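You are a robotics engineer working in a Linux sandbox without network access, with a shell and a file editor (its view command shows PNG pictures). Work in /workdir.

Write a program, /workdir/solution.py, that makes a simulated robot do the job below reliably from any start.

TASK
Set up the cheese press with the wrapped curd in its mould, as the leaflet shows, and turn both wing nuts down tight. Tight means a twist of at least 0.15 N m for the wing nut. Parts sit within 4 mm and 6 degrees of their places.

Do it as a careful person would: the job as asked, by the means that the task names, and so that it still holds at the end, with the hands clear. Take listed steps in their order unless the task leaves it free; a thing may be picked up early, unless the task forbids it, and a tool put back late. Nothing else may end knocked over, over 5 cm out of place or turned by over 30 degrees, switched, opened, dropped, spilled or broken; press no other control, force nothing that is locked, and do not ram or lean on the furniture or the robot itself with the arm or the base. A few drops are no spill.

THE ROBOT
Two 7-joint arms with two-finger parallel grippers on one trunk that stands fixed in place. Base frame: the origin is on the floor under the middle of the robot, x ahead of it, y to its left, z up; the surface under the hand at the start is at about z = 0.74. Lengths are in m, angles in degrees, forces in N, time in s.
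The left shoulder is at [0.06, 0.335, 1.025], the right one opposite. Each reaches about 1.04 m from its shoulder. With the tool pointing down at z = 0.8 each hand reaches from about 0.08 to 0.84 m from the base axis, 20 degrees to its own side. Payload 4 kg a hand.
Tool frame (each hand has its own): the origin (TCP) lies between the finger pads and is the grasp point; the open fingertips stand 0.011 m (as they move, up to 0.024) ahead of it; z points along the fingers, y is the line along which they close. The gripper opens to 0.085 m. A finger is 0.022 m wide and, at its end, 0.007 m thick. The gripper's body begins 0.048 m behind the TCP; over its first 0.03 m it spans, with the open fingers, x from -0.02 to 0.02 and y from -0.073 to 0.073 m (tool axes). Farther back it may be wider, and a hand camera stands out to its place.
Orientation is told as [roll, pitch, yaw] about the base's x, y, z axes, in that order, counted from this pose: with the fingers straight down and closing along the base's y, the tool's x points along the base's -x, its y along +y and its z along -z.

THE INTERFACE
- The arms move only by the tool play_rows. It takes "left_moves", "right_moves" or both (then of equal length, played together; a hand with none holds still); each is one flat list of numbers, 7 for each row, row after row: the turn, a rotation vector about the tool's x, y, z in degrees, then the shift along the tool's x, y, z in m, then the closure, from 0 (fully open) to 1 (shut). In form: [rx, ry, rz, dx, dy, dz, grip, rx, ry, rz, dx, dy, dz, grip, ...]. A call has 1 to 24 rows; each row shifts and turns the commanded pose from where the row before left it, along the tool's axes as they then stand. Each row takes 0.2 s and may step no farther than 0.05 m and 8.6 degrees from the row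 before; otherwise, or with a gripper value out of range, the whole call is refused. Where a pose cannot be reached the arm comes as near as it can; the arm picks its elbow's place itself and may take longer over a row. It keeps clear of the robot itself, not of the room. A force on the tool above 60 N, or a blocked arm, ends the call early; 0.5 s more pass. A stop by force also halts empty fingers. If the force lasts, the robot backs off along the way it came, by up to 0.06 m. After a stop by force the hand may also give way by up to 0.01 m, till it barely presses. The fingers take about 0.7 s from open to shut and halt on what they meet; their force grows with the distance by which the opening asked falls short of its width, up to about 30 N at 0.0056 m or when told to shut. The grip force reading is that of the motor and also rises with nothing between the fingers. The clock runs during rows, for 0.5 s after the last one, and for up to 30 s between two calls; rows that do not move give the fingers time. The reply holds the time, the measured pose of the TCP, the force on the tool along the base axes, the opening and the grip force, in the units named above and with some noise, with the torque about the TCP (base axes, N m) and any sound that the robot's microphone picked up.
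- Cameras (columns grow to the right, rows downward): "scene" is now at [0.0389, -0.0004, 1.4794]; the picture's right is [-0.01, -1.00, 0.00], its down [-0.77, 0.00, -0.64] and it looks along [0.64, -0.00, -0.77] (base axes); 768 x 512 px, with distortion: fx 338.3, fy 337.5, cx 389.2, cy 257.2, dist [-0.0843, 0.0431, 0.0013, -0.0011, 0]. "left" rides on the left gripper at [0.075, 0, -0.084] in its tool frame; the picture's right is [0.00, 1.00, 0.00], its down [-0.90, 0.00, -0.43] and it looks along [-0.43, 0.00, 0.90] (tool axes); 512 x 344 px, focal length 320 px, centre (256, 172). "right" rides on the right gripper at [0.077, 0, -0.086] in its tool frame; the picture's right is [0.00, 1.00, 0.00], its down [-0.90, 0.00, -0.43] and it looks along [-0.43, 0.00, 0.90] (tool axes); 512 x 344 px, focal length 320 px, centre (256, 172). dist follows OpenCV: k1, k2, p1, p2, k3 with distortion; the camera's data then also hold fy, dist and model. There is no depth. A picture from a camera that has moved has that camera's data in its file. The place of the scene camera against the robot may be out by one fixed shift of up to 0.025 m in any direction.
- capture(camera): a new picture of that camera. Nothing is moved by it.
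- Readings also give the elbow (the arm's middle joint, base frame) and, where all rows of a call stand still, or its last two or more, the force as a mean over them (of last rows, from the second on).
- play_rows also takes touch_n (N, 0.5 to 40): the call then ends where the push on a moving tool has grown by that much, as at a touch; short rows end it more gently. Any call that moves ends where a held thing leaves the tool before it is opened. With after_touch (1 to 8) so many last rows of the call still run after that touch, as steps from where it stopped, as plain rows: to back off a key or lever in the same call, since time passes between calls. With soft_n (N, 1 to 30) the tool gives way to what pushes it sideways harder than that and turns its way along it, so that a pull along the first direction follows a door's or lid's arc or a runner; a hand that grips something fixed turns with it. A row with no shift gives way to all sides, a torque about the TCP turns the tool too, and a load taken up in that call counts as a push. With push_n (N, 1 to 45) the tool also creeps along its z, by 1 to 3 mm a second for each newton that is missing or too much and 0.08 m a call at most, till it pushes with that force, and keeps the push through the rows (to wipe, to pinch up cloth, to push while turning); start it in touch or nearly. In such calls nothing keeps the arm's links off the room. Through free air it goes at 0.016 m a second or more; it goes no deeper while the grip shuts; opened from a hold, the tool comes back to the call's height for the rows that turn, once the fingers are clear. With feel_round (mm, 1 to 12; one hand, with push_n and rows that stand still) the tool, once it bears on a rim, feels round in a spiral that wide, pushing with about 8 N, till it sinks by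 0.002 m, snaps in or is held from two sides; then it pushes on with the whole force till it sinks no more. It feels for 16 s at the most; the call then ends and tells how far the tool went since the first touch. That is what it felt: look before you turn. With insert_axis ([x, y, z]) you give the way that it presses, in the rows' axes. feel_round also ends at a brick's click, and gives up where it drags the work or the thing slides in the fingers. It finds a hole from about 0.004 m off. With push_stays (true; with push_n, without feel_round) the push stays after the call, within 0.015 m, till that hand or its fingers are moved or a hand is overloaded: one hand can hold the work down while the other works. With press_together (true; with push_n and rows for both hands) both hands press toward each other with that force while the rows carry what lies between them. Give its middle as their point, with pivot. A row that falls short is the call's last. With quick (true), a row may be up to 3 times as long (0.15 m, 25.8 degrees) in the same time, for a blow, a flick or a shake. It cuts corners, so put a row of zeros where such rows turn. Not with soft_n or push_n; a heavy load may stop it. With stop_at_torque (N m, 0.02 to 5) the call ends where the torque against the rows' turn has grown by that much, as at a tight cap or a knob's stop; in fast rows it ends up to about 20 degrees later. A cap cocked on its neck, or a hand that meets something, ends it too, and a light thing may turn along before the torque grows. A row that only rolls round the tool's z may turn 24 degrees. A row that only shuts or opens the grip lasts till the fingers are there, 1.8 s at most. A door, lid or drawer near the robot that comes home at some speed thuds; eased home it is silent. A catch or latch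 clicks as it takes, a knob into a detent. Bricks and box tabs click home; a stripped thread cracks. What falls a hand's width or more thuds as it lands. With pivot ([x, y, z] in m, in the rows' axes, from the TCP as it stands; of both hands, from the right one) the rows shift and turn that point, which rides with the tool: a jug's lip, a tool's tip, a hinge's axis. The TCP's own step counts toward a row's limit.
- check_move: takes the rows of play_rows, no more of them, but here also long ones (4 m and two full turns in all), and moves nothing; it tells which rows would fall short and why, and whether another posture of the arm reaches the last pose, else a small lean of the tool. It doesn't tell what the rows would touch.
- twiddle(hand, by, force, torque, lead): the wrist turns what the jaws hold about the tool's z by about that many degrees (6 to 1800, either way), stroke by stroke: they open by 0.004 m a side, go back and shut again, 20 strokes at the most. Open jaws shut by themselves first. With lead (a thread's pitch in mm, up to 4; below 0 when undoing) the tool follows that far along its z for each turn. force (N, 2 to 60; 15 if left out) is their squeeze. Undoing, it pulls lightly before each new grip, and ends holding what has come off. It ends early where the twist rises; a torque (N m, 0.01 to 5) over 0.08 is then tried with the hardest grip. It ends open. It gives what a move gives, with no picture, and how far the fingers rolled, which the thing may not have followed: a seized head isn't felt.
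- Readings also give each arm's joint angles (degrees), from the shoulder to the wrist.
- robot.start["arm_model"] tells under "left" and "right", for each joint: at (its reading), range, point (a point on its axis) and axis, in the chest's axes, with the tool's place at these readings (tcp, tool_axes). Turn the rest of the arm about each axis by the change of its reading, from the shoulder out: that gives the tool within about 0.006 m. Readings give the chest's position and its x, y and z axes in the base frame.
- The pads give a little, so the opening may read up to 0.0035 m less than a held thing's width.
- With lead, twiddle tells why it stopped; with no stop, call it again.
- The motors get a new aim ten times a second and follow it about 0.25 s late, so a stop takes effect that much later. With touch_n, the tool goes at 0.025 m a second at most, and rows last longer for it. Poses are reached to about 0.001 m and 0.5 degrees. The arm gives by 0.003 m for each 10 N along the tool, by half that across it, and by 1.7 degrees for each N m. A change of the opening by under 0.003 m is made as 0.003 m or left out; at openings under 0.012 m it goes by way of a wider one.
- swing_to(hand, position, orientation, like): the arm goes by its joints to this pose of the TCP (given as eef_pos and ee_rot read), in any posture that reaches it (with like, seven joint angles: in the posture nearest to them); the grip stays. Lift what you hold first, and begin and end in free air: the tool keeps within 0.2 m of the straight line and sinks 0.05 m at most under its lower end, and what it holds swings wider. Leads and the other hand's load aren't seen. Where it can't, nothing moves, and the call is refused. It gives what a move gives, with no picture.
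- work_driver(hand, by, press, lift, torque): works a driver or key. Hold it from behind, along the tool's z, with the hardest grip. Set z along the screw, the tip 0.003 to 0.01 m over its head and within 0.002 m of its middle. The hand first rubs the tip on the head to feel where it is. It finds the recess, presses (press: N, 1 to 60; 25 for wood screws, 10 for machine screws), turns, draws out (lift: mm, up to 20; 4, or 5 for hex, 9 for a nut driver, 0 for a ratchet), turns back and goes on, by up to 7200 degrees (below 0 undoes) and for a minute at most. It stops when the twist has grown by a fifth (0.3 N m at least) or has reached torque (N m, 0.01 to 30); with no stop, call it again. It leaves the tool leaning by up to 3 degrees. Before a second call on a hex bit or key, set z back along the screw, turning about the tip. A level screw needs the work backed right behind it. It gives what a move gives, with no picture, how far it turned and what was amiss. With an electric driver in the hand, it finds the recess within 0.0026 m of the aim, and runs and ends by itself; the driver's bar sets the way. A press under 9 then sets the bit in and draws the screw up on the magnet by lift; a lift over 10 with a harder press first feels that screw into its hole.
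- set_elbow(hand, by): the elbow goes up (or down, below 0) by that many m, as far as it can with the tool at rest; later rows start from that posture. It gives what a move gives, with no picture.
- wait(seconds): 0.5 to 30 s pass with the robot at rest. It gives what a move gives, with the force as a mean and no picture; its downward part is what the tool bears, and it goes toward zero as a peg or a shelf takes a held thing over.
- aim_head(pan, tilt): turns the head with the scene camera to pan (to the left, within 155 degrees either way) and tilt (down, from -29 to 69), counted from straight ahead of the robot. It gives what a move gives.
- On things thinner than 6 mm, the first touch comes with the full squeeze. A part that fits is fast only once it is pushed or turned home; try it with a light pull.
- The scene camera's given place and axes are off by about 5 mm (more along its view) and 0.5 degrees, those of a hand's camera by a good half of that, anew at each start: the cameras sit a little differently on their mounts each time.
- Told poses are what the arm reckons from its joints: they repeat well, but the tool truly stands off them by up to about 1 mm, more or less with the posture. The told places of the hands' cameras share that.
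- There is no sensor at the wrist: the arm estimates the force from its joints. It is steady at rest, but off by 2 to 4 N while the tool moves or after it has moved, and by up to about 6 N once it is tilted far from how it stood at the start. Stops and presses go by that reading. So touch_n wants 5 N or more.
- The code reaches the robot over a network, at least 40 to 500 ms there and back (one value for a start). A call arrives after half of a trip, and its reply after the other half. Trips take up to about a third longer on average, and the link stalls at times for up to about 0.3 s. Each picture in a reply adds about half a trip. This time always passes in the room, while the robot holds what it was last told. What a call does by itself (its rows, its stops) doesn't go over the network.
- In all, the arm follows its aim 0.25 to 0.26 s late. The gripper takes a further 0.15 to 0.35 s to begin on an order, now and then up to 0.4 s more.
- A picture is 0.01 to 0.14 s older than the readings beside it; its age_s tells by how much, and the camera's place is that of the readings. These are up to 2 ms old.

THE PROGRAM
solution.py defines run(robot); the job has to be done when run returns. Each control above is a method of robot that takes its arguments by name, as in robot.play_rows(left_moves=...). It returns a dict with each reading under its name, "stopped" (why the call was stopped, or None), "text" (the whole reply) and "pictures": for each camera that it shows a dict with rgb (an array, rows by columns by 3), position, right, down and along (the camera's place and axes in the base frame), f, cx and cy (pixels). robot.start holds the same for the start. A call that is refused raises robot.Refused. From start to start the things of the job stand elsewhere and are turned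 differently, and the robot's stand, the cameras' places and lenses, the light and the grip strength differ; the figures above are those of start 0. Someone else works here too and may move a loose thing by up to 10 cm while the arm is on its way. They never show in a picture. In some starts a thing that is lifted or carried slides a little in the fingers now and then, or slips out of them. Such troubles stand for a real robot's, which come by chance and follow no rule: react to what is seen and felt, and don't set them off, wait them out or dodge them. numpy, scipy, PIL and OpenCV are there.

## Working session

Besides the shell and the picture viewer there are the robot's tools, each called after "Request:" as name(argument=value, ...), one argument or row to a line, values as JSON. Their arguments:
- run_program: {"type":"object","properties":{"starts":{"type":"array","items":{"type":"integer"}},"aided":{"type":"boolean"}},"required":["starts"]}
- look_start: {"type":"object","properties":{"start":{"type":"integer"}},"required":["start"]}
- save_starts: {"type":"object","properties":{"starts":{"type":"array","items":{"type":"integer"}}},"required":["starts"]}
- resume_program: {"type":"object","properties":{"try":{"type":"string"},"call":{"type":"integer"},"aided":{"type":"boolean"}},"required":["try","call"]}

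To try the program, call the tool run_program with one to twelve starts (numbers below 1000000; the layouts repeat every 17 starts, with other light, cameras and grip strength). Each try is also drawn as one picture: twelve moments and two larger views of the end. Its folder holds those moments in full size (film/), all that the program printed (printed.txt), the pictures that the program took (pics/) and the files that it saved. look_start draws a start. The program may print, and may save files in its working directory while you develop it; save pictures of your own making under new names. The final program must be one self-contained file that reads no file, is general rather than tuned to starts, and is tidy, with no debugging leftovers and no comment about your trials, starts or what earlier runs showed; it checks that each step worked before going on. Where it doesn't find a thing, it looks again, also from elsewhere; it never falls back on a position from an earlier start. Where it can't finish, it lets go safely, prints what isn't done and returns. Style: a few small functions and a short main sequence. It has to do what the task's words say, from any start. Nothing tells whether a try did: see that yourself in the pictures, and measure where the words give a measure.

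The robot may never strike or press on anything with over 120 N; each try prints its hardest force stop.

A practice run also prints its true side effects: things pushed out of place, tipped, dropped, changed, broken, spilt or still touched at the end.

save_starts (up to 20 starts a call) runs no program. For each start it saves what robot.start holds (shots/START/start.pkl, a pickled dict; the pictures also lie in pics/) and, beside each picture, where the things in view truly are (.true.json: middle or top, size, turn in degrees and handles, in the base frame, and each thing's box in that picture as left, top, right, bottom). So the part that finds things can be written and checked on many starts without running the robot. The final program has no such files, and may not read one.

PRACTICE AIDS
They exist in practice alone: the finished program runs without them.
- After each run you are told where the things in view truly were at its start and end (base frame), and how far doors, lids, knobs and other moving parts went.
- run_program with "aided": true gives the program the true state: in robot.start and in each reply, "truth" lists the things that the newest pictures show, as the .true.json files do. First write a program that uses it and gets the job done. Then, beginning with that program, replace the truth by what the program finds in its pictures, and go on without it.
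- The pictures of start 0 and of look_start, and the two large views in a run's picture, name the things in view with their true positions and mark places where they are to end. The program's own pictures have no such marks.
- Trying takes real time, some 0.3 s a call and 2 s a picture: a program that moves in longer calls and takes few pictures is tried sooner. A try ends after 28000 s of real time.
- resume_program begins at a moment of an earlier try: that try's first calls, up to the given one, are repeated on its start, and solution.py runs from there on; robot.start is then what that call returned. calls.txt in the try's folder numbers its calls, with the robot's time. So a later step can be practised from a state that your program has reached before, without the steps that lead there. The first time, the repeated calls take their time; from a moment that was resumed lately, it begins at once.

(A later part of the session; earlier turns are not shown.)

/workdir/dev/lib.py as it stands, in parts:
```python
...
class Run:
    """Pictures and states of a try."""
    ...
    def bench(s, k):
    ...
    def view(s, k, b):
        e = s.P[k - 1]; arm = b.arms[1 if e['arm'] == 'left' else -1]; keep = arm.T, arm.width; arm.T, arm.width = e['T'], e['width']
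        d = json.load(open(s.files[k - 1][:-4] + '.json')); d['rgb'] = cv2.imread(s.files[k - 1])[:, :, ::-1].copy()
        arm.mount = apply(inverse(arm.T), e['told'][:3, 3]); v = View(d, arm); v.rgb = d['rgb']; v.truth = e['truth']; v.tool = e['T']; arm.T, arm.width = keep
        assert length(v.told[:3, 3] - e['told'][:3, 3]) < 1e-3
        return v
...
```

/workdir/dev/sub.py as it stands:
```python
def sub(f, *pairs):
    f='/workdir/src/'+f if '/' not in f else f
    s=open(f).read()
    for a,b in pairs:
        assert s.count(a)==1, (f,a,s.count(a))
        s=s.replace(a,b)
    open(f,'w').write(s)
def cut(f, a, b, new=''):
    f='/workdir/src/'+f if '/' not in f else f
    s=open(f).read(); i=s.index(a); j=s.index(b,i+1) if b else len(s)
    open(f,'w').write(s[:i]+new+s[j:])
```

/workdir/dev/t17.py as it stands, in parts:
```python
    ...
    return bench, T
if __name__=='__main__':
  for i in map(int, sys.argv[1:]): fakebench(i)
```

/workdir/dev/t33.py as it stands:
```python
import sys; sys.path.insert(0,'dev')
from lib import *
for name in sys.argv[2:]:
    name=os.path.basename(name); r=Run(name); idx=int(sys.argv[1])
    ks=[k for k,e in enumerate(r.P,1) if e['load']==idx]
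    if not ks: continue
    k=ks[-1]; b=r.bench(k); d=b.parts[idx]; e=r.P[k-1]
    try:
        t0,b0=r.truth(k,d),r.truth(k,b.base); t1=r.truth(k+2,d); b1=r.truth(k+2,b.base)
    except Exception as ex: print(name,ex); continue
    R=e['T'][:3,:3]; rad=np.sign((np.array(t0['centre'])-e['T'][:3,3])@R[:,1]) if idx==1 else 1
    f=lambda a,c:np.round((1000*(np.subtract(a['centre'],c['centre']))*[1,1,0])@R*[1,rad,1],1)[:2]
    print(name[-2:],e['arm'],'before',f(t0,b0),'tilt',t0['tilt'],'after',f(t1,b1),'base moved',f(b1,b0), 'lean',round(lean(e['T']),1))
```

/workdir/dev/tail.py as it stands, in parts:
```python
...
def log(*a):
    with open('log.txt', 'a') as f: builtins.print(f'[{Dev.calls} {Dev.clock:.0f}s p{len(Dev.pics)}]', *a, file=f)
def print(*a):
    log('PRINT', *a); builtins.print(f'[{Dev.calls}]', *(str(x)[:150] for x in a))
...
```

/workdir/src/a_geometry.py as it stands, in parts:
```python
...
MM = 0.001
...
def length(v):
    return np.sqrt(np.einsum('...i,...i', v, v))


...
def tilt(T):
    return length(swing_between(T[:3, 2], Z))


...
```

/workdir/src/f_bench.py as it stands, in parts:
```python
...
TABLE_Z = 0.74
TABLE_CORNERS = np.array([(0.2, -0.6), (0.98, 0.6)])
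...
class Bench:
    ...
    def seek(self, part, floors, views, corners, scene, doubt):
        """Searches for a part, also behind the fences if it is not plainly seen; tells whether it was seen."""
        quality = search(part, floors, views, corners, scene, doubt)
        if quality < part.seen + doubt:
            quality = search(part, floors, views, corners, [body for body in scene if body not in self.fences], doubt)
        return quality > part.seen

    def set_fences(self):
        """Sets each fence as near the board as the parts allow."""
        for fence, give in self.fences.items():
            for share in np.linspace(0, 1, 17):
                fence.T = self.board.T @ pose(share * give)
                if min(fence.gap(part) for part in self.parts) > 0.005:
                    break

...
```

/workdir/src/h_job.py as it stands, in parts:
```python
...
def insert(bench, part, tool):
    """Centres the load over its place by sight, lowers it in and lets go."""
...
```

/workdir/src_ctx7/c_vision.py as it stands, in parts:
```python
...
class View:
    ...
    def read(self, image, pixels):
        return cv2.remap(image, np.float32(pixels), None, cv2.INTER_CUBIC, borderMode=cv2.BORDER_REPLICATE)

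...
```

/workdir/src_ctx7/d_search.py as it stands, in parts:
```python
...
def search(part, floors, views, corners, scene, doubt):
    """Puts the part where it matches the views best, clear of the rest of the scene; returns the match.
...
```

View /workdir/pics/m.png

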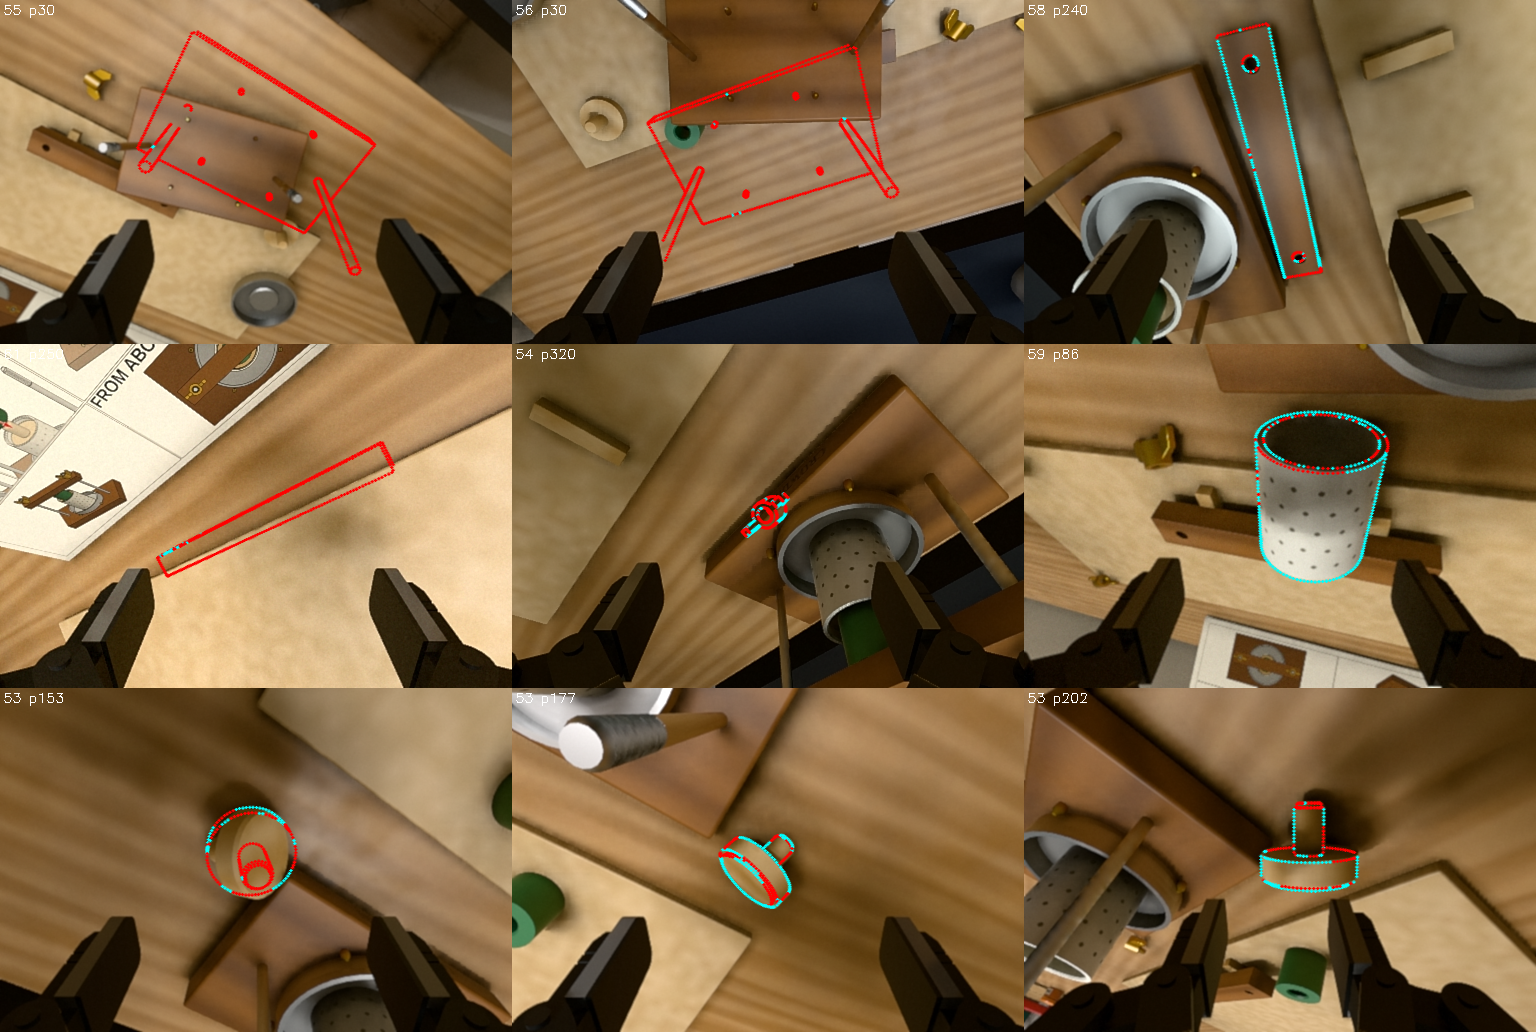

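```bash
cd /workdir && sed -n '/DROP follower/,$p' runs/025_start53/log.txt | grep -E "DROP|PRINT|SHOVE|follower|lower|play_rows|jaw|put_down" | grep -v "press " | cut -c1-230 | head -42
```

```text
[703 873s p127] DROP follower [0.4605 0.2467 0.8996] 2 7 0.0225
[704 875s p127] jaw 0.0000 width 0.0000 gf 21.4
[704 875s p127] PRINT Mishap: dropped follower
[705 876s p127] jaw 0.0240 width 0.0240 gf 0.0
[764 929s p139] search 0.35 n11 19s follower [0.461  0.2387 0.8527] tilt 14.4 yaw 46.9 ERR [ 35.5 -38.6 115.2] foot 129.2 true tilt 126 yaw 59.0
[764 929s p139] search 0.35 n8 20s follower [0.461  0.2387 0.8527] tilt 14.4 yaw 46.9 ERR [ 35.5 -38.6 115.2] foot 129.2 true tilt 126 yaw 59.0
[815 1020s p150] search 0.36 n14 5s follower [0.4287 0.2775 0.7545] tilt 7.2 yaw 0.2 ERR [ 6.4 -6.4 17.5] foot 33.7 true tilt 126 yaw 59.0
[815 1020s p150] search 0.36 n11 5s follower [0.4287 0.2775 0.7545] tilt 7.2 yaw 0.2 ERR [ 6.4 -6.4 17.5] foot 33.7 true tilt 126 yaw 59.0
[829 1043s p153] search 0.54 n14 6s follower [0.4354 0.2706 0.771 ] tilt 128.0 yaw -137.3 ERR [0.4 0.  1.6] foot 23.3 true tilt 126 yaw 59.0
[829 1043s p153] search 0.54 n11 6s follower [0.4354 0.2706 0.771 ] tilt 127.9 yaw -137.3 ERR [0.4 0.  1.6] foot 23.3 true tilt 126 yaw 59.0
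[829 1043s p153] plan follower 1s left
[829 1043s p153] plan follower 2s left grip 0 | [0.4168 0.299  0.7713] lean 27 q [ -46.   48.  -40.  123.    5.   21. -115.] | [0.6169 0.1329 0.7935] lean 75 q [-30.  82. -40.  74. -37.  59. 133.]
[830 1060s p153] jaw 0.0400 width 0.0399 gf 0.0
[835 1065s p154]   fit 0.54 n1 v1 follower [0.4346 0.2721 0.771 ] tilt 127.9 yaw -137.3 ERR [-0.4  1.6  1.6] foot 23.3 true tilt 126 yaw 59.0
[840 1073s p154]     play_rows stopped in row 6 (left hand): touch
[841 1074s p154]     play_rows stopped in row 4 (left hand): touch
[842 1075s p154]     play_rows stopped in row 3 (left hand): touch
[842 1075s p154] lower ends 15.3 above; z 0.7866 F [-0.6  1.9  4.9] q [  7.  42.  36. 124. -66.  55. -47.]
[842 1075s p154] PRINT Mishap: the fingers met something on the way to the follower
[843 1076s p154]     play_rows stopped in row 2 (left hand): the held thing left the tool
[905 1143s p166] search 0.51 n11 0s follower [0.4419 0.2824 0.7703] tilt 129.3 yaw -126.9 ERR [ 0.3 -0.   0.6] foot 21.0 true tilt 126 yaw 51.0
[962 1213s p177] search 0.49 n14 6s follower [0.4421 0.283  0.7708] tilt 128.1 yaw -126.7 ERR [0.2 0.7 1.3] foot 22.0 true tilt 126 yaw 51.0
[962 1213s p177] search 0.49 n11 5s follower [0.4421 0.283  0.7707] tilt 128.0 yaw -126.8 ERR [0.2 0.7 1.3] foot 22.0 true tilt 126 yaw 51.0
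[962 1213s p177] plan follower 0s left
[962 1213s p177] plan follower 1s left grip 0 | [0.4185 0.3075 0.7698] lean 33 q [ -51.   52.  -40.  121.   -5.   24. -113.] | [0.6211 0.2129 0.7935] lean 75 q [-36.  83. -40.  68. -31.  68. 129.]
[963 1228s p177] jaw 0.0400 width 0.0399 gf 0.0
[973 1241s p178]   fit 0.50 n1 v1 follower [0.4418 0.284  0.7707] tilt 128.0 yaw -126.8 ERR [-0.1  1.7  1.3] foot 22.0 true tilt 126 yaw 51.0
[979 1250s p178]     play_rows stopped in row 7 (left hand): touch
[979 1250s p178] lower ends 2.6 above; z 0.7724 F [ 2.1 -3.1  1. ] q [ -9.  44.  20. 123. -64.  52. -55.]
[980 1251s p178] jaw 0.0240 width 0.0237 gf 0.1
[981 1253s p178] jaw 0.0000 width 0.0000 gf 16.0
[982 1254s p178] PRINT Mishap: the fingers missed the follower
[983 1255s p178] jaw 0.0240 width 0.0240 gf 0.1
[1043 1311s p190] search 0.55 n11 0s follower [0.4464 0.2703 0.7707] tilt 128.6 yaw -134.1 ERR [1.6 0.7 1.1] foot 23.7 true tilt 126 yaw 67.0
[1097 1378s p201] search 0.50 n14 6s follower [0.4462 0.2705 0.7706] tilt 127.9 yaw -133.2 ERR [1.1 0.8 1.3] foot 24.0 true tilt 126 yaw 67.0
[1097 1378s p201] search 0.50 n11 6s follower [0.4462 0.2705 0.7706] tilt 127.9 yaw -133.3 ERR [1.1 0.8 1.2] foot 24.0 true tilt 126 yaw 67.0
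[1097 1378s p201] plan follower 1s left
[1097 1378s p201] plan follower 2s left grip 0 | [0.4257 0.2976 0.7706] lean 29 q [ -46.   50.  -40.  121.    2.   22. -116.] | [0.6211 0.2128 0.7935] lean 75 q [-36.  83. -40.  68. -31.  68. 129.]
[1098 1394s p201] jaw 0.0400 width 0.0405 gf 0.1
[1109 1409s p202]   fit 0.50 n1 v1 follower [0.4456 0.2716 0.7706] tilt 127.9 yaw -133.3 ERR [0.4 1.9 1.2] foot 24.0 true tilt 126 yaw 67.0
[1115 1417s p202]     play_rows stopped in row 6 (left hand): touch
[1116 1418s p202]     play_rows stopped in row 2 (left hand): the held thing left the tool
```

```bash
cd /workdir && sed -n '/DROP mould/,$p' runs/025_start59/log.txt | grep -E "DROP|PRINT|SHOVE|mould|lower|play_rows|SHORT|UNF|put_down" | grep -v "press " | cut -c1-330 | head -24; for s in 57 58; do echo == $s; grep -B14 "PRINT.*upper arm" runs/025_start$s/log.txt | cut -c1-250 | grep -v -E "jaw|fit"; done
```

```text
[376 452s p66] DROP mould [0.331  0.0779 0.8583] 12 17 0.0648
[377 453s p66] PRINT Mishap: dropped mould
[437 508s p78] search 0.66 n9 20s mould [0.4826 0.0276 0.7822] tilt 102.0 yaw -89.0 ERR [-0.7  0.1 -0.7] foot 9.7 true tilt 78 yaw -111.0
[437 508s p78] search 0.67 n10 1s follower [0.4794 0.3137 0.7488] tilt 0.0 yaw 0.0 ERR [-0.5  0.7 -0. ] foot -0.2 true tilt 0 yaw -155.0
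[468 566s p85] search 0.73 n14 0s mould [0.483  0.0271 0.7836] tilt 102.2 yaw -88.8 ERR [-0.3 -0.6  0.7] foot 10.9 true tilt 78 yaw -111.0
[468 566s p85] plan mould 1s left
[468 566s p85] plan mould 3s left grip 0 | [0.43   0.0288 0.7829] lean 31 q [ 16.  46. -40. 129. 122.  40.  22.] | [0.6482 0.1481 0.8009] lean 75 q [-29.  83. -40.  66. -35.  64. 128.]
[475 577s p86]   fit 0.61 n1 v1 mould [0.4821 0.0273 0.7836] tilt 102.2 yaw -88.8 ERR [-1.2 -0.4  0.7] foot 10.9 true tilt 78 yaw -111.0
[477 582s p86] lower ends -0.5 above; z 0.7824 F [ 0.4 -2.   3.2] q [ 19.  45. -36. 129. 124.  37.  18.]
[483 588s p87]   hold 0.58 mould [0.4826 0.0263 0.7973] tilt 102.1 yaw -88.8 ERR [-0.6 -0.4  0.4] foot 10.7 true tilt 78 yaw -111.0 [-47.   -0.1  23.9] [-92.8  70.7 -71. ] w 0.0584 gf 20.1
[488 595s p87]     play_rows stopped in row 2 (left hand): the held thing left the tool
[488 595s p87] PRINT Mishap: stopped in row 2 (left hand): the held thing left the tool; the commanded pose is now the measured one
[517 620s p92] SHORT left hand would fall short: row 2 (row 2: joint 6, 7 at its end (1 is at the shoulder); short by 0.026 m and 4.0 degrees; another posture of the arm reaches the last pose)
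[517 620s p92] PRINT Mishap: a pose is out of reach
[541 640s p97] SHORT left hand would fall short: row 1, 4 (row 1: joint 7 at its end (1 is at the shoulder); short by 0.014 m and 2.0 degrees; another posture of the arm reaches the last pose)
[541 640s p97] PRINT Mishap: a pose is out of reach
[565 660s p102] SHORT left hand would fall short: row 2 (row 2: joint 7 at its end (1 is at the shoulder); short by 0.014 m and 2.0 degrees; another posture of the arm reaches the last pose)
[565 660s p102] PRINT Mishap: a pose is out of reach
[590 680s p107] SHORT left hand would fall short: row 1 (row 1: joint 6, 7 at its end (1 is at the shoulder); short by 0.014 m and 2.0 degrees; another posture of the arm reaches the last pose)
[590 680s p107] PRINT Mishap: a pose is out of reach
[614 700s p112] SHORT left hand would fall short: row 1, 4 (row 1: joint 6, 7 at its end (1 is at the shoulder); short by 0.013 m and 2.0 degrees; another posture of the arm reaches the last pose)
[614 700s p112] PRINT Mishap: a pose is out of reach
[638 719s p117] SHORT left hand would fall short: row 2 (row 2: joint 7 at its end (1 is at the shoulder); short by 0.026 m and 5.0 degrees; another posture of the arm reaches the last pose)
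[638 719s p117] PRINT Mishap: a pose is out of reach
== 57
[707 846s p129]   press 0.65 rel [-0.7  1.  26.9] dish [0.3287 0.0261 0.7667] tilt 0.3 yaw 66.9 ERR [0.7 0.1 0.7] foot 0.5 true tilt 0 yaw -2.0
[707 846s p129]   press 0.78 rel [-1.5  1.5 30.1] mould [0.3291 0.0269 0.7699] tilt 0.2 yaw -8.3 ERR [ 0.1  0.8 -0.1] foot -0.2 true tilt 0 yaw -174.0
[707 846s p129]   press 0.00 rel [-2.7  2.6 34.4] curd [0.3299 0.0282 0.7742] tilt 0.2 yaw -83.1 ERR [ 0.9  0.2 -1.5] foot -1.8 true tilt 180 yaw 15.0
[707 846s p129]   press 0.63 rel [-1.8  1.5 76.5] follower [0.329  0.0272 0.8164] tilt 0.0 yaw 21.2 ERR [1.  0.2 0.5] foot 0.4 true tilt 0 yaw -175.0
[719 860s p132] search 0.81 n14 0s block [0.6284 0.0192 0.7693] tilt 90.0 yaw 124.1 ERR [0.4 0.7 0.3] foot 7.5 true tilt 90 yaw 124.0
[719 860s p132] plan block 1s left
[719 860s p132] plan block 4s left grip 0 | [0.6482 0.0326 0.7841] lean 0 q [ 13.  68. -40.  51.  39.  72. -79.] | [0.5967 0.1618 0.7811] lean 75 q [-34.  83. -40.  77. -35.  59. 134.]
[729 880s p133] lower ends -0.6 above; z 0.7835 F [-0.4  1.1  0.4] q [ 30.  62.   9.  52.  -8.  66. -57.]
[735 886s p134]   hold 0.74 block [0.6275 0.0193 0.7832] tilt 89.3 yaw 124.4 ERR [ 0.6 -0.1  0.4] foot 6.4 true tilt 90 yaw 125.0 [-24.4   0.   14.9] [-69.3  69.8 -69. ] w 0.04 gf 17.6
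[738 892s p134]     play_rows the left upper arm leant on something, up to 42 N | hardest press of base, trunk or arm so far: 39 N | stops so far: 1 | stopped in row 18 (left hand): the arm was blocked (upper arm on something outside)
[738 892s p134] PRINT Mishap: stopped in row 18 (left hand): the arm was blocked (upper arm on something outside); the commanded pose is now the measured one
== 58
[978 1189s p181]   press 0.69 rel [-0.3  1.1 26.9] dish [0.3151 0.0315 0.7673] tilt 0.1 yaw -128.7 ERR [1.1 0.5 1.3] foot 1.2 true tilt 0 yaw 137.0
[978 1189s p181]   press 0.80 rel [-0.7  0.7 30. ] mould [0.3147 0.0319 0.7705] tilt 0.2 yaw -8.4 ERR [0.7 0.8 0.5] foot 0.4 true tilt 0 yaw 90.0
[978 1189s p181]   press 0.00 rel [-1.3  1.6 37.5] curd [0.3157 0.0324 0.778 ] tilt 0.5 yaw -98.5 ERR [0.5 0.3 2.2] foot 1.8 true tilt 0 yaw -143.0
[978 1189s p181]   press 0.65 rel [-1.2  0.4 76.6] follower [0.3145 0.0324 0.817 ] tilt 0.0 yaw -39.5 ERR [0.5 0.4 1.2] foot 1.0 true tilt 0 yaw -24.0
[991 1204s p184] search 0.80 n14 0s block [0.5231 0.2282 0.77  ] tilt 89.7 yaw -71.8 ERR [-0.  -0.1  1.1] foot 8.2 true tilt 90 yaw -72.0
[991 1204s p184] plan block 1s left
[991 1204s p184] plan block 4s left grip 0 | [0.4968 0.2196 0.7843] lean 15 q [ -7.  44. -40. 117.  72.  38.  77.] | [0.6085 0.2245 0.7768] lean 75 q [-38.  85. -40.  69. -29.  68. 131.]
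[1001 1220s p185] lower ends -0.0 above; z 0.7843 F [-1.3 -2.2 -0.5] q [  3.  39. -25. 117.  62.  29.  84.]
[1007 1228s p186]   hold 0.76 block [0.5227 0.2281 0.7842] tilt 89.8 yaw -71.7 ERR [-0.4 -0.2  0.3] foot 8.5 true tilt 90 yaw -71.0 [-23.1  -0.   21.3] [-80.   80.3 -61.3] w 0.0401 gf 20.8
[1010 1232s p186]     play_rows the left upper arm leant on something, up to 49 N | hardest press of base, trunk or arm so far: 46 N | stops so far: 1 | stopped in row 9 (left hand): the arm was blocked (upper arm on something outside)
[1010 1232s p186] PRINT Mishap: stopped in row 9 (left hand): the arm was blocked (upper arm on something outside); the commanded pose is now the measured one
```

```bash
cd /workdir && export OMP_NUM_THREADS=1 OPENBLAS_NUM_THREADS=1 && tail -n 22 runs/025_start53/log.txt | head -12 | cut -c1-220; grep -h ELBOW runs/025_*/log.txt | cut -c1-230 | head; grep -h -c ELBOW runs/025_*/log.txt | xargs; grep FINAL runs/025_start{51,57,60}/log.txt | cut -c1-250; python dev/t33.py 1 runs/025_*
```

```text
    try: G.get('experiment', _run)(spy)
         ~~~~~~~~~~~~~~~~~~~~~~~~~^^^^^
  File "solution.py", line 1461, in experiment
    let_go(bench); report(bench)
    ~~~~~~^^^^^^^
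  File "solution.py", line 1145, in let_go
    put_down(bench, (near_robot if arm.load is bench.base else on_board)(bench, arm.load))
    ~~~~~~~~^^^^^^^^^^^^^^^^^^^^^^^^^^^^^^^^^^^^^^^^^^^^^^^^^^^^^^^^^^^^^^^^^^^^^^^^^^^^^^
  File "solution.py", line 1370, in g
    t = time.process_time(); r = f(*a, **k); after(r, time.process_time() - t, *a, **k); return r
                                 ~^^^^^^^^^
  File "solution.py", line 1105, in put_down
[4 7s p0] ELBOW left [0.2219, 0.4679, 1.3879] -> [0.2041, 0.4029, 1.4131] wall 0.52 [-24.6, 23.1, -36.5, 90.7, 14.3, 70.9, 165.9] [0.491, 0.3227, 1.0025]
[6 10s p0] ELBOW left [0.204, 0.3971, 1.4138] -> [0.2001, 0.367, 1.4201] wall 0.52 [-12.5, 20.4, -17.7, 90.4, 6.5, 70.2, 158.1] [0.4936, 0.3276, 1.0047]
[682 849s p125] ELBOW left [0.3259, 0.473, 1.318] -> [0.315, 0.3889, 1.3539] wall 0.597 [-11.8, 38.8, -19.4, 94.5, 15.8, 49.6, 134.5] [0.5451, 0.3242, 0.8413]
[959 1210s p176] ELBOW left [0.2922, 0.4683, 1.3481] -> [0.2638, 0.3559, 1.3919] wall 0.597 [-5.6, 29.5, -17.3, 110.5, 10.7, 48.1, 96.8] [0.4267, 0.2842, 0.8514]
[710 1042s p129] ELBOW left [0.311, 0.479, 1.328] -> [0.311, 0.4108, 1.3529] wall 0.604 [-16.7, 39.0, -17.8, 94.9, 14.7, 48.6, 134.0] [0.5437, 0.3735, 0.8364]
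[740 896s p134] ELBOW left [0.393, 0.5681, 1.123] -> [0.425, 0.408, 1.219] wall 0.628 [-11.3, 62.6, -6.3, 82.9, -62.7, 67.5, 121.9] [0.6057, 0.1303, 0.8165]
[4 8s p0] ELBOW left [0.1959, 0.4549, 1.403] -> [0.127, 0.3651, 1.439] wall 0.52 [-21.9, 11.0, -48.0, 89.0, 8.2, 83.7, 153.5] [0.4043, 0.2198, 1.0958]
[1012 1236s p186] ELBOW left [0.3237, 0.5761, 1.2421] -> [0.333, 0.434, 1.3281] wall 0.611 [-19.8, 44.2, -19.2, 105.9, -40.1, 32.0, 169.7] [0.5506, 0.2176, 0.8115]
[1014 1238s p186] ELBOW left [0.369, 0.5279, 1.2308] -> [0.3819, 0.4849, 1.2481] wall 0.611 [-24.8, 58.3, -14.2, 91.9, -52.1, 56.5, 165.0] [0.5796, 0.2219, 0.8045]
[1016 1240s p186] ELBOW left [0.403, 0.508, 1.1909] -> [0.4162, 0.4729, 1.1979] wall 0.611 [-21.1, 65.7, -4.7, 82.4, -60.0, 73.7, 158.9] [0.5942, 0.2237, 0.8002]
0 2 2 1 0 0 1 14 1 1 12 0
runs/025_start51/log.txt:[1686 2179s p304] FINAL dish [-0.3  1.3 26.8] mould [-0.1  0.4 29.8] curd [-0.6 -2.3 39.1] follower [-0.1  0.1 75.6] block [-0.3 -0.  90.3] bar [ -0.5  -0.1 124.3] nut [-77.8   0.1 149.8] nut [ 78.    0.  149.6]
runs/025_start57/log.txt:[1623 1950s p299] FINAL dish [-0.8  1.3 26.7] mould [-1.2  1.9 29.7] curd [-3.3  2.6 23.7] follower [-1.7  1.8 70.2] block [-1.4  2.3 90.9] bar [ -0.5  -0.3 124.1] nut [-78.    0.2 149.7] nut [ 77.9   0.2 149.3]
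runs/025_start60/log.txt:[1409 2187s p252] FINAL dish [ 0.1 -0.4 27.1] mould [-0.9 -0.6 31.2] curd [ 2.  -2.1 35.6] follower [ 0.6 -2.1 74.5] block [-2.9 -0.9 90.9] bar [  0.6  -0.1 124.7] nut [-77.9   0.3 149.7] nut [ 77.8   0.3 149.7]
51 left before [-1.   0.1] tilt 0 after [-0.1 -1. ] base moved [0. 0.] lean 0.2
52 left before [-1.  -0.3] tilt 1 after [0. 0.] base moved [0. 0.] lean 0.3
53 left before [0. 0.] tilt 1 after [-0.1 -1. ] base moved [0. 0.] lean 0.6
54 left before [0. 0.] tilt 0 after [0. 0.] base moved [0. 0.] lean 0.1
57 left before [-1.  -0.1] tilt 1 after [-0.9 -1.1] base moved [0. 0.] lean 2.0
58 left before [0. 0.] tilt 1 after [-0.1 -1. ] base moved [0. 0.] lean 0.6
59 left before [-0.9 -1.1] tilt 1 after [-0.9 -1.1] base moved [0. 0.] lean 0.4
60 left before [-1.  0.] tilt 1 after [0. 0.] base moved [0. 0.] lean 0.5
61 left before [0. 0.] tilt 1 after [-1.  -0.1] base moved [0. 0.] lean 0.4
62 left before [-0.9 -1.1] tilt 1 after [-1.  -0.1] base moved [ 0. -0.] lean 0.3
```

```bash
cd /workdir && export OMP_NUM_THREADS=1 OPENBLAS_NUM_THREADS=1 && cat > dev/t37.py <<'EOF'
"""real slips: where the part was and where it ended"""
import sys,re; sys.path.insert(0,'/workdir/dev')
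from lib import *
for d in sorted(glob.glob('/workdir/runs/02[345]_*')):
    L=open(d+'/log.txt').read().split('\n'); r=None
    for i,l in enumerate(L):
        if 'PRINT' in l and ('held thing left' in l or 'has slipped' in l):
            r=r or Run(os.path.basename(d)); k=int(re.search(r' p(\d+)\]',l).group(1)); e=r.P[k-1]
            if e['load'] is None: continue
            b=r.bench(k); p=b.parts[e['load']]; p0=p.centre
            ts=[t for q in r.P[k:k+12] for t in q['truth'] if t['name'].split()[-1]==p.kind]
            t=min(ts,key=lambda t:length(p0-t['centre'])) if ts else None
            print(d[-11:],p.kind,re.search(r'Mishap: (.{17})',l).group(1),np.round(p0,2),'->',t and (t['centre'],t['tilt'],t['foot_top_z'][0]), 'moved %.0f'%(1000*length((p0-t['centre'])[:2])) if t else '')
EOF
python dev/t37.py
```

```text
Traceback (most recent call last):
  File "/workdir/dev/t37.py", line 13, in <module>
    print(d[-11:],p.kind,re.search(r'Mishap: (.{17})',l).group(1),np.round(p0,2),'->',t and (t['centre'],t['tilt'],t['foot_top_z'][0]), 'moved %.0f'%(1000*length((p0-t['centre'])[:2])) if t else '')
                         ^^^^^^^^^^^^^^^^^^^^^^^^^^^^^^^^^^^^^
AttributeError: 'NoneType' object has no attribute 'group'
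```

```bash
cd /workdir && export OMP_NUM_THREADS=1 OPENBLAS_NUM_THREADS=1 && sed -i "s/re.search(r'Mishap: (.{17})',l).group(1)/l.split('PRINT')[1][8:27]/" dev/t37.py && python dev/t37.py; sed -n '/^\[1115 /,/Traceback/p' runs/025_start53/log.txt | cut -c1-220 | head -16; grep -E "press .* follower" runs/025_start57/log.txt | cut -c1-160; grep -h ELBOW runs/025_start61/log.txt | cut -c1-200 | head -12
```

```text
023_start18 nut again: stopped in r [ 0.43 -0.17  0.76] -> ([0.532, -0.177, 0.758], 90, 0.743) moved 99
023_start19 curd again: the curd has [0.36 0.15 0.87] -> ([0.653, -0.278, 0.769], 0, 0.749) moved 515
023_start20 nut again: stopped in r [ 0.52 -0.12  0.77] -> ([0.501, -0.131, 0.76], 0, 0.749) moved 23
023_start22 nut again: stopped in r [ 0.49 -0.23  0.77] -> ([0.463, -0.324, 0.749], 89, 0.734) moved 95
023_start22 nut again: stopped in r [ 0.43 -0.12  0.76] -> ([0.535, -0.086, 0.758], 90, 0.743) moved 107
023_start22 nut again: stopped in r [ 0.53 -0.08  0.78] -> ([0.538, -0.081, 0.758], 90, 0.743) moved 12
023_start22 nut again: stopped in r [ 0.47 -0.33  0.76] -> ([0.487, -0.287, 0.76], 0, 0.749) moved 44
023_start25 dish again: stopped in r [0.33 0.07 0.79] -> ([0.655, 0.136, 0.758], 0, 0.749) moved 326
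023_start31 nut again: stopped in r [ 0.57 -0.05  0.78] -> ([0.566, -0.002, 0.759], 133, 0.744) moved 45
023_start32 follower again: the follower [0.52 0.22 0.78] -> ([0.522, 0.217, 0.766], 16, 0.737) moved 2
023_start32 nut again: stopped in r [ 0.52 -0.3   0.76] -> ([0.554, -0.189, 0.758], 90, 0.743) moved 121
023_start32 nut again: stopped in r [ 0.55 -0.19  0.77] -> ([0.552, -0.18, 0.76], 0, 0.749) moved 9
023_start33 dish again: the dish has [0.4  0.03 0.8 ] -> ([0.716, 0.129, 0.758], 0, 0.749) moved 335
024_start34 dish  stopped in row 2 ( [0.63 0.21 0.77] -> ([0.627, 0.211, 0.758], 0, 0.749) moved 4
024_start34 curd  stopped in row 1 ( [ 0.5  -0.31  0.79] -> ([0.613, -0.139, 0.769], 0, 0.749) moved 209
024_start34 bar  stopped in row 4 ( [ 0.52 -0.02  0.78] -> ([0.424, -0.015, 0.756], 90, 0.74) moved 94
024_start39 base  stopped in row 11  [ 0.63 -0.07  0.85] -> ([0.391, 0.024, 0.827], 3, 0.739) moved 261
024_start39 bar  stopped in row 5 ( [ 0.52 -0.07  0.78] -> ([0.525, -0.073, 0.768], 0, 0.759) moved 6
024_start43 follower  stopped in row 4 ( [0.6  0.17 0.78] -> ([0.618, 0.158, 0.769], 0, 0.749) moved 20
024_start46 bar  the bar has slippe [ 0.52 -0.02  0.78] -> ([0.525, -0.025, 0.768], 0, 0.759) moved 1
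025_start52 dish  the dish has slipp [0.71 0.36 0.77] -> ([0.705, 0.36, 0.758], 0, 0.749) moved 2
025_start52 block  stopped in row 4 ( [0.49 0.27 0.78] -> ([0.5, 0.277, 0.766], 0, 0.749) moved 6
025_start52 bar  stopped in row 5 ( [0.54 0.1  0.78] -> ([0.548, 0.094, 0.768], 0, 0.759) moved 6
025_start57 bar  stopped in row 5 ( [0.51 0.03 0.78] -> ([0.482, 0.022, 0.761], 173, 0.74) moved 32
025_start57 bar  stopped in row 3 ( [0.48 0.02 0.78] -> ([0.491, 0.018, 0.758], 180, 0.749) moved 10
025_start59 mould  stopped in row 2 ( [0.45 0.03 0.79] -> ([0.733, 0.228, 0.77], 90, 0.73) moved 347
025_start60 nut  stopped in row 10  [ 0.58 -0.08  0.77] -> ([0.595, -0.056, 0.76], 0, 0.749) moved 26
025_start60 nut  stopped in row 1 ( [ 0.52 -0.16  0.77] -> ([0.542, -0.158, 0.758], 90, 0.743) moved 17
[1115 1417s p202]     play_rows stopped in row 6 (left hand): touch
[1116 1418s p202]     play_rows stopped in row 2 (left hand): the held thing left the tool
[1117 1420s p202] lower ends 0.4 above; z 0.7710 F [ 0.7 -3.6  2.2] q [-14.  41.   6. 122. -57.  39. -59.]
[1118 1421s p202] jaw 0.0240 width 0.0240 gf 0.1
[1119 1422s p202] jaw 0.0000 width 0.0144 gf 25.5
[1123 1426s p203]   hold 0.43 follower [0.4447 0.2725 0.7862] tilt 129.0 yaw -132.6 ERR [-3.4  7.3  3.6] foot 21.1 true tilt 126 yaw 56.0 [-29.1   0.2  12.1] [-66.   51.1 -88.9] w 0.0141 gf 25.1
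[1123 1426s p203] PRINT Mishap: the way is blocked
[1123 1426s p203] PRINT Mishap: the way is blocked
[1123 1426s p203] PRINT Mishap: the way is blocked
[1123 1426s p203] PRINT Mishap: the way is blocked
[1123 1426s p203] PRINT Mishap: the way is blocked
[1123 1426s p203] PRINT GAVE UP a step failed again and again
[1123 1426s p203] Traceback (most recent call last):
[685 818s p125]   press 0.66 rel [-1.9  1.4 76.4] follower [0.3282 0.0272 0.817 ] tilt 0.0 yaw 21.3 ERR [0.2 0.2 1.2] foot 1.0 true tilt 0 yaw -175.0
[707 846s p129]   press 0.63 rel [-1.8  1.5 76.5] follower [0.329  0.0272 0.8164] tilt 0.0 yaw 21.2 ERR [1.  0.2 0.5] foot 0.4 true tilt 0 yaw -175.0
[827 982s p150]   press 0.68 rel [-1.8  1.5 76.5] follower [0.3283 0.0271 0.8171] tilt 0.0 yaw 21.2 ERR [0.3 0.1 1.3] foot 1.1 true tilt 0 yaw -175.0
[847 1010s p154]   press 0.63 rel [-1.7  1.5 76.5] follower [0.3291 0.0273 0.8166] tilt 0.0 yaw 21.1 ERR [1.1 0.3 0.7] foot 0.6 true tilt 0 yaw -175.0
[911 1084s p165]   press 0.63 rel [-1.3  1.7 76.2] follower [0.3294 0.0268 0.8167] tilt 0.3 yaw 21.2 ERR [ 0.4 -0.1  0.9] foot 0.6 true tilt 0 yaw -175.0
[1017 1201s p186]   press 0.66 rel [-1.4  1.6 76.3] follower [0.3283 0.0267 0.817 ] tilt 0.1 yaw 21.1 ERR [-0.7 -0.2  1.1] foot 0.9 true tilt 0 yaw -175.0
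[1123 1321s p207]   press 0.63 rel [-1.3  1.6 76.3] follower [0.3293 0.0269 0.8166] tilt 0.1 yaw 21.0 ERR [ 0.3 -0.1  0.8] foot 0.6 true tilt 0 yaw -175.0
[1186 1396s p218]   press 0.45 rel [-1.3  1.7 75.7] follower [0.3291 0.027  0.8163] tilt 0.1 yaw 21.0 ERR [ 0.1 -0.   0.4] foot 0.2 true tilt 0 yaw -175.0
[1205 1421s p222]   press 0.36 rel [-1.4  1.8 74.3] follower [0.3284 0.0267 0.8152] tilt 0.1 yaw 21.0 ERR [-0.6 -0.3 -0.6] foot -0.8 true tilt 0 yaw -175.0
[1311 1546s p243]   press 0.43 rel [-1.4  1.6 73.4] follower [0.3293 0.0269 0.8141] tilt 0.1 yaw 21.1 ERR [ 0.2 -0.  -1.7] foot -1.9 true tilt 0 yaw -175.0
[1330 1571s p247]   press 0.34 rel [-1.4  1.8 72.4] follower [0.3284 0.0269 0.8133] tilt 0.1 yaw 21.0 ERR [-0.7 -0.1 -2.5] foot -2.7 true tilt 0 yaw -175.0
[1429 1703s p263]   press 0.45 rel [-1.3  1.9 72.3] follower [0.3285 0.0269 0.8131] tilt 0.1 yaw 21.0 ERR [-0.6 -0.1 -2.8] foot -3.0 true tilt 0 yaw -175.0
[1537 1833s p284]   press 0.36 rel [-1.5  1.7 71.4] follower [0.3292 0.027  0.8119] tilt 0.1 yaw 21.1 ERR [ 0.2  0.  -3.9] foot -4.1 true tilt 0 yaw -175.0
[1556 1857s p288]   press 0.39 rel [-1.6  1.8 70.1] follower [0.3283 0.027  0.811 ] tilt 0.1 yaw 21.1 ERR [-0.7  0.1 -4.9] foot -5.1 true tilt 0 yaw -175.0
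[1620 1941s p299]   press 0.35 rel [-1.7  1.8 70.2] follower [0.3284 0.027  0.8109] tilt 0.1 yaw 21.1 ERR [-0.6  0.1 -4.9] foot -5.1 true tilt 0 yaw -175.0
[1079 1416s p192] ELBOW left [0.3709, 0.5649, 1.184] -> [0.4032, 0.4249, 1.2479] wall 0.606 [-14.7, 58.0, -4.5, 82.3, -45.4, 68.8, 86.0] [0.5695, 0.2135, 0.8065]
[1081 1419s p192] ELBOW left [0.409, 0.5191, 1.1649] -> [0.4178, 0.4931, 1.1729] wall 0.606 [-23.7, 69.5, -11.4, 75.5, -53.0, 76.6, 127.9] [0.598, 0.2176, 0.8065]
[1083 1421s p192] ELBOW left [0.4168, 0.5239, 1.1351] -> [0.4269, 0.501, 1.1398] wall 0.606 [-24.2, 74.2, -10.1, 71.9, -58.3, 82.3, 144.8] [0.6088, 0.2196, 0.8065]
[1085 1423s p192] ELBOW left [0.429, 0.5011, 1.1339] -> [0.429, 0.5011, 1.1339] wall 0.606 [-24.0, 75.1, -10.0, 71.5, -58.1, 81.7, 145.2] [0.6087, 0.2186, 0.7959]
[1087 1425s p192] ELBOW left [0.4302, 0.5021, 1.1289] -> [0.4301, 0.501, 1.129] wall 0.606 [-24.1, 75.8, -10.0, 71.0, -58.0, 81.7, 145.4] [0.6088, 0.2197, 0.7904]
[1089 1427s p192] ELBOW left [0.4311, 0.502, 1.1239] -> [0.4311, 0.502, 1.1239] wall 0.606 [-24.1, 76.5, -10.0, 70.6, -57.9, 81.6, 145.6] [0.6088, 0.2199, 0.7849]
[1091 1429s p192] ELBOW left [0.4319, 0.5018, 1.1188] -> [0.4319, 0.5018, 1.1188] wall 0.606 [-24.0, 77.2, -9.9, 70.0, -57.8, 81.6, 145.3] [0.6085, 0.2198, 0.7789]
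[1093 1432s p192] ELBOW left [0.4319, 0.5018, 1.1188] -> [0.4321, 0.5019, 1.1199] wall 0.606 [-24.0, 77.1, -10.0, 70.2, -57.8, 81.1, 145.6] [0.609, 0.2196, 0.7775]
[1095 1434s p192] ELBOW left [0.4321, 0.5019, 1.1199] -> [0.4319, 0.5031, 1.119] wall 0.606 [-24.2, 77.3, -10.2, 70.2, -57.7, 81.2, 145.7] [0.6089, 0.2198, 0.7779]
[1098 1436s p192] ELBOW left [0.4319, 0.5031, 1.119] -> [0.4319, 0.5031, 1.119] wall 0.606 [-24.2, 77.3, -10.3, 70.2, -57.7, 81.2, 145.7] [0.6086, 0.2198, 0.7779]
[1100 1438s p192] ELBOW left [0.423, 0.5029, 1.15] -> [0.423, 0.503, 1.149] wall 0.606 [-24.7, 73.0, -11.0, 72.5, -57.5, 82.0, 143.3] [0.6089, 0.2202, 0.8168]
[1103 1441s p192] ELBOW left [0.4169, 0.5031, 1.1649] -> [0.4169, 0.5031, 1.1649] wall 0.606 [-25.0, 70.7, -11.4, 73.6, -57.5, 82.3, 142.1] [0.6088, 0.2203, 0.8371]
```

```bash
cd /workdir && export OMP_NUM_THREADS=1 OPENBLAS_NUM_THREADS=1 && cat > dev/t38.py <<'EOF'
"""first survey after each drop: is the dropped part found?"""
import sys,re; sys.path.insert(0,'/workdir/dev')
from lib import *
def cases():
    for d in sorted(glob.glob('/workdir/runs/02[456]_*')):
        for l in open(d+'/log.txt'):
            if 'PRINT' in l and ('held thing left' in l or 'has slipped' in l or 'dropped' in l):
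                yield os.path.basename(d),int(re.search(r' p(\d+)\]',l).group(1))
def load(name,k):
    r=Run(name); e=r.P[k-1]
    if e['load'] is None or len(r.P)<k+13: return None
    b=r.bench(k+13); p=b.parts[e['load']]; p.T=r.bench(k+1).parts[e['load']].T
    views=b.overview=[r.view(j,b) for j in range(k+1,k+13)]
    ts=[t for v in views for t in v.truth if t['name'].split()[-1]==p.kind]
    if p.kind=='nut':
        o=[n for n in b.nuts if n is not p][0]; o.T=r.bench(k+1).parts[b.parts.index(o)].T
        ts=[t for t in ts if length(o.centre-t['centre'])>0.015]
    b.set_fences()
    return r,b,p,views,(ts[-1] if ts else None)
if __name__=='__main__':
    C=list(cases()); sel=sys.argv[1:]
    for i,(name,k) in enumerate(C):
        if sel and not (str(i) in sel or sel[0]=='odd' and i%2 or sel[0]=='even' and not i%2): continue
        c=load(name,k)
        if not c or not c[4]: continue
        r,b,p,views,t=c; t0=time.time(); qs=[]; s0=search
        def search(*a): qs.append(s0(*a)); return qs[-1]
        b.seek(p,TABLE_Z+MM*np.array([4,19]),views,TABLE_CORNERS,b.scene,0.15); search=s0
        err=1000*length((p.centre-t['centre'])[:2])
        print(i,name[-2:],k,p.kind,f"q {qs[-1]:.2f} err {err:.0f} tilt {tilt(p.T):.0f}/{t['tilt']} foot {t['foot_top_z'][0]} {time.time()-t0:.0f}s",'BAD' if err>12 else '',flush=True)
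EOF
(python dev/t38.py odd > /tmp/o1 & python dev/t38.py even > /tmp/o2; wait); sort -n /tmp/o1 /tmp/o2
```

```text
Traceback (most recent call last):
  File "/workdir/dev/t38.py", line 30, in <module>
    print(i,name[-2:],k,p.kind,f"q {qs[-1]:.2f} err {err:.0f} tilt {tilt(p.T):.0f}/{t['tilt']} foot {t['foot_top_z'][0]} {time.time()-t0:.0f}s",'BAD' if err>12 else '',flush=True)
                                    ~~^^^^
IndexError: list index out of range
Traceback (most recent call last):
  File "/workdir/dev/t38.py", line 30, in <module>
    print(i,name[-2:],k,p.kind,f"q {qs[-1]:.2f} err {err:.0f} tilt {tilt(p.T):.0f}/{t['tilt']} foot {t['foot_top_z'][0]} {time.time()-t0:.0f}s",'BAD' if err>12 else '',flush=True)
                                    ~~^^^^
IndexError: list index out of range
```

```bash
cd /workdir && export OMP_NUM_THREADS=1 OPENBLAS_NUM_THREADS=1 && python - <<'EOF'
import sys; sys.path.insert(0,'dev')
from sub import *
sub('dev/t38.py',("from lib import *","from lib import *\nimport lib"),("; search=s0","; lib.search=s0"),("        b.seek(p,","        lib.search=search\n        b.seek(p,"),("s0=search","s0=lib.search"))
EOF
(python dev/t38.py odd > /tmp/o1 & python dev/t38.py even > /tmp/o2; wait); sort -n /tmp/o1 /tmp/o2
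```

```text
0 34 30 dish q 0.76 err 1 tilt 0/0 foot 0.749 3s 
1 34 81 curd q 0.57 err 1 tilt 0/0 foot 0.749 1s 
2 34 147 bar q 0.89 err 1 tilt 90/90 foot 0.74 29s 
3 39 17 base q 0.80 err 1 tilt 3/3 foot 0.739 13s 
4 39 145 bar q 0.89 err 1 tilt 0/0 foot 0.759 11s 
5 43 94 follower q 0.76 err 1 tilt 0/0 foot 0.749 3s 
6 46 93 bar q 0.91 err 2 tilt 0/0 foot 0.759 1s 
7 51 17 base q 0.35 err 37 tilt 1/12 foot 0.738 40s BAD
8 51 135 follower q 0.74 err 2 tilt 0/0 foot 0.74 2s 
9 51 171 block q 0.88 err 1 tilt 0/180 foot 0.74 2s 
10 51 211 bar q 0.89 err 1 tilt 0/0 foot 0.749 9s 
12 52 17 base q 0.78 err 1 tilt 10/10 foot 0.738 10s 
13 52 50 dish q 0.80 err 1 tilt 0/0 foot 0.749 1s 
14 52 90 mould q 0.82 err 2 tilt 0/0 foot 0.749 3s 
15 52 141 follower q 0.67 err 1 tilt 0/0 foot 0.74 2s 
16 52 177 block q 0.88 err 0 tilt 0/0 foot 0.749 2s 
17 52 213 bar q 0.89 err 1 tilt 0/0 foot 0.759 9s 
18 52 238 bar q 0.85 err 1 tilt 89/90 foot 0.74 28s 
19 53 45 mould q 0.88 err 0 tilt 0/0 foot 0.749 3s 
20 53 127 follower q 0.35 err 52 tilt 14/126 foot 0.718 50s BAD
21 54 17 base q 0.78 err 1 tilt 0/0 foot 0.74 15s 
22 54 58 mould q 0.79 err 0 tilt 0/0 foot 0.749 3s 
23 54 132 follower q 0.48 err 11 tilt 143/32 foot 0.761 51s 
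24 54 168 block q 0.90 err 1 tilt 0/180 foot 0.749 2s 
25 54 204 bar q 0.74 err 2 tilt 2/0 foot 0.74 9s 
26 54 229 bar q 0.84 err 1 tilt 0/180 foot 0.74 9s 
27 54 261 nut q 0.68 err 1 tilt 88/90 foot 0.743 5s 
28 54 302 nut q 0.48 err 171 tilt 34/41 foot 0.731 51s BAD
29 55 17 base q 0.35 err 51 tilt 0/20 foot 0.738 32s BAD
30 56 17 base q 0.35 err 108 tilt 1/21 foot 0.747 38s BAD
31 57 109 block q 0.79 err 1 tilt 89/90 foot 0.742 14s 
32 57 170 bar q 0.83 err 0 tilt 7/173 foot 0.74 9s 
33 57 191 bar q 0.83 err 1 tilt 0/180 foot 0.749 10s 
34 57 227 nut q 0.59 err 1 tilt 91/90 foot 0.743 5s 
35 57 268 nut q 0.58 err 1 tilt 0/0 foot 0.749 10s 
36 58 17 base q 0.78 err 1 tilt 0/0 foot 0.74 14s 
37 58 119 follower q 0.35 err 58 tilt 0/30 foot 0.763 47s BAD
38 58 161 block q 0.84 err 1 tilt 89/90 foot 0.742 12s 
39 58 222 bar q 0.84 err 1 tilt 0/0 foot 0.74 8s 
40 59 26 dish q 0.69 err 1 tilt 0/0 foot 0.749 3s 
41 59 66 mould q 0.66 err 1 tilt 102/78 foot 0.73 17s 
42 59 87 mould q 0.78 err 1 tilt 90/90 foot 0.73 42s 
43 60 17 base q 0.76 err 1 tilt 0/0 foot 0.775 12s 
44 60 47 dish q 0.68 err 1 tilt 0/0 foot 0.749 4s 
45 60 150 nut q 0.68 err 1 tilt 91/90 foot 0.743 5s 
46 60 175 nut q 0.66 err 1 tilt 0/0 foot 0.749 11s 
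47 60 205 nut q 0.66 err 2 tilt 91/90 foot 0.743 5s 
48 61 44 mould q 0.83 err 1 tilt 90/90 foot 0.736 41s 
49 61 131 follower q 0.77 err 1 tilt 0/0 foot 0.74 3s 
50 61 167 block q 0.87 err 0 tilt 91/90 foot 0.742 14s 
51 61 208 bar q 0.84 err 1 tilt 0/0 foot 0.74 10s 
52 61 229 bar q 0.64 err 261 tilt 97/25 foot 0.749 53s BAD
53 62 45 mould q 0.78 err 0 tilt 7/8 foot 0.769 10s 
54 62 96 follower q 0.68 err 1 tilt 0/0 foot 0.749 3s 
55 62 132 block q 0.89 err 0 tilt 0/180 foot 0.74 3s 
56 62 172 bar q 0.83 err 1 tilt 9/171 foot 0.744 10s 
```

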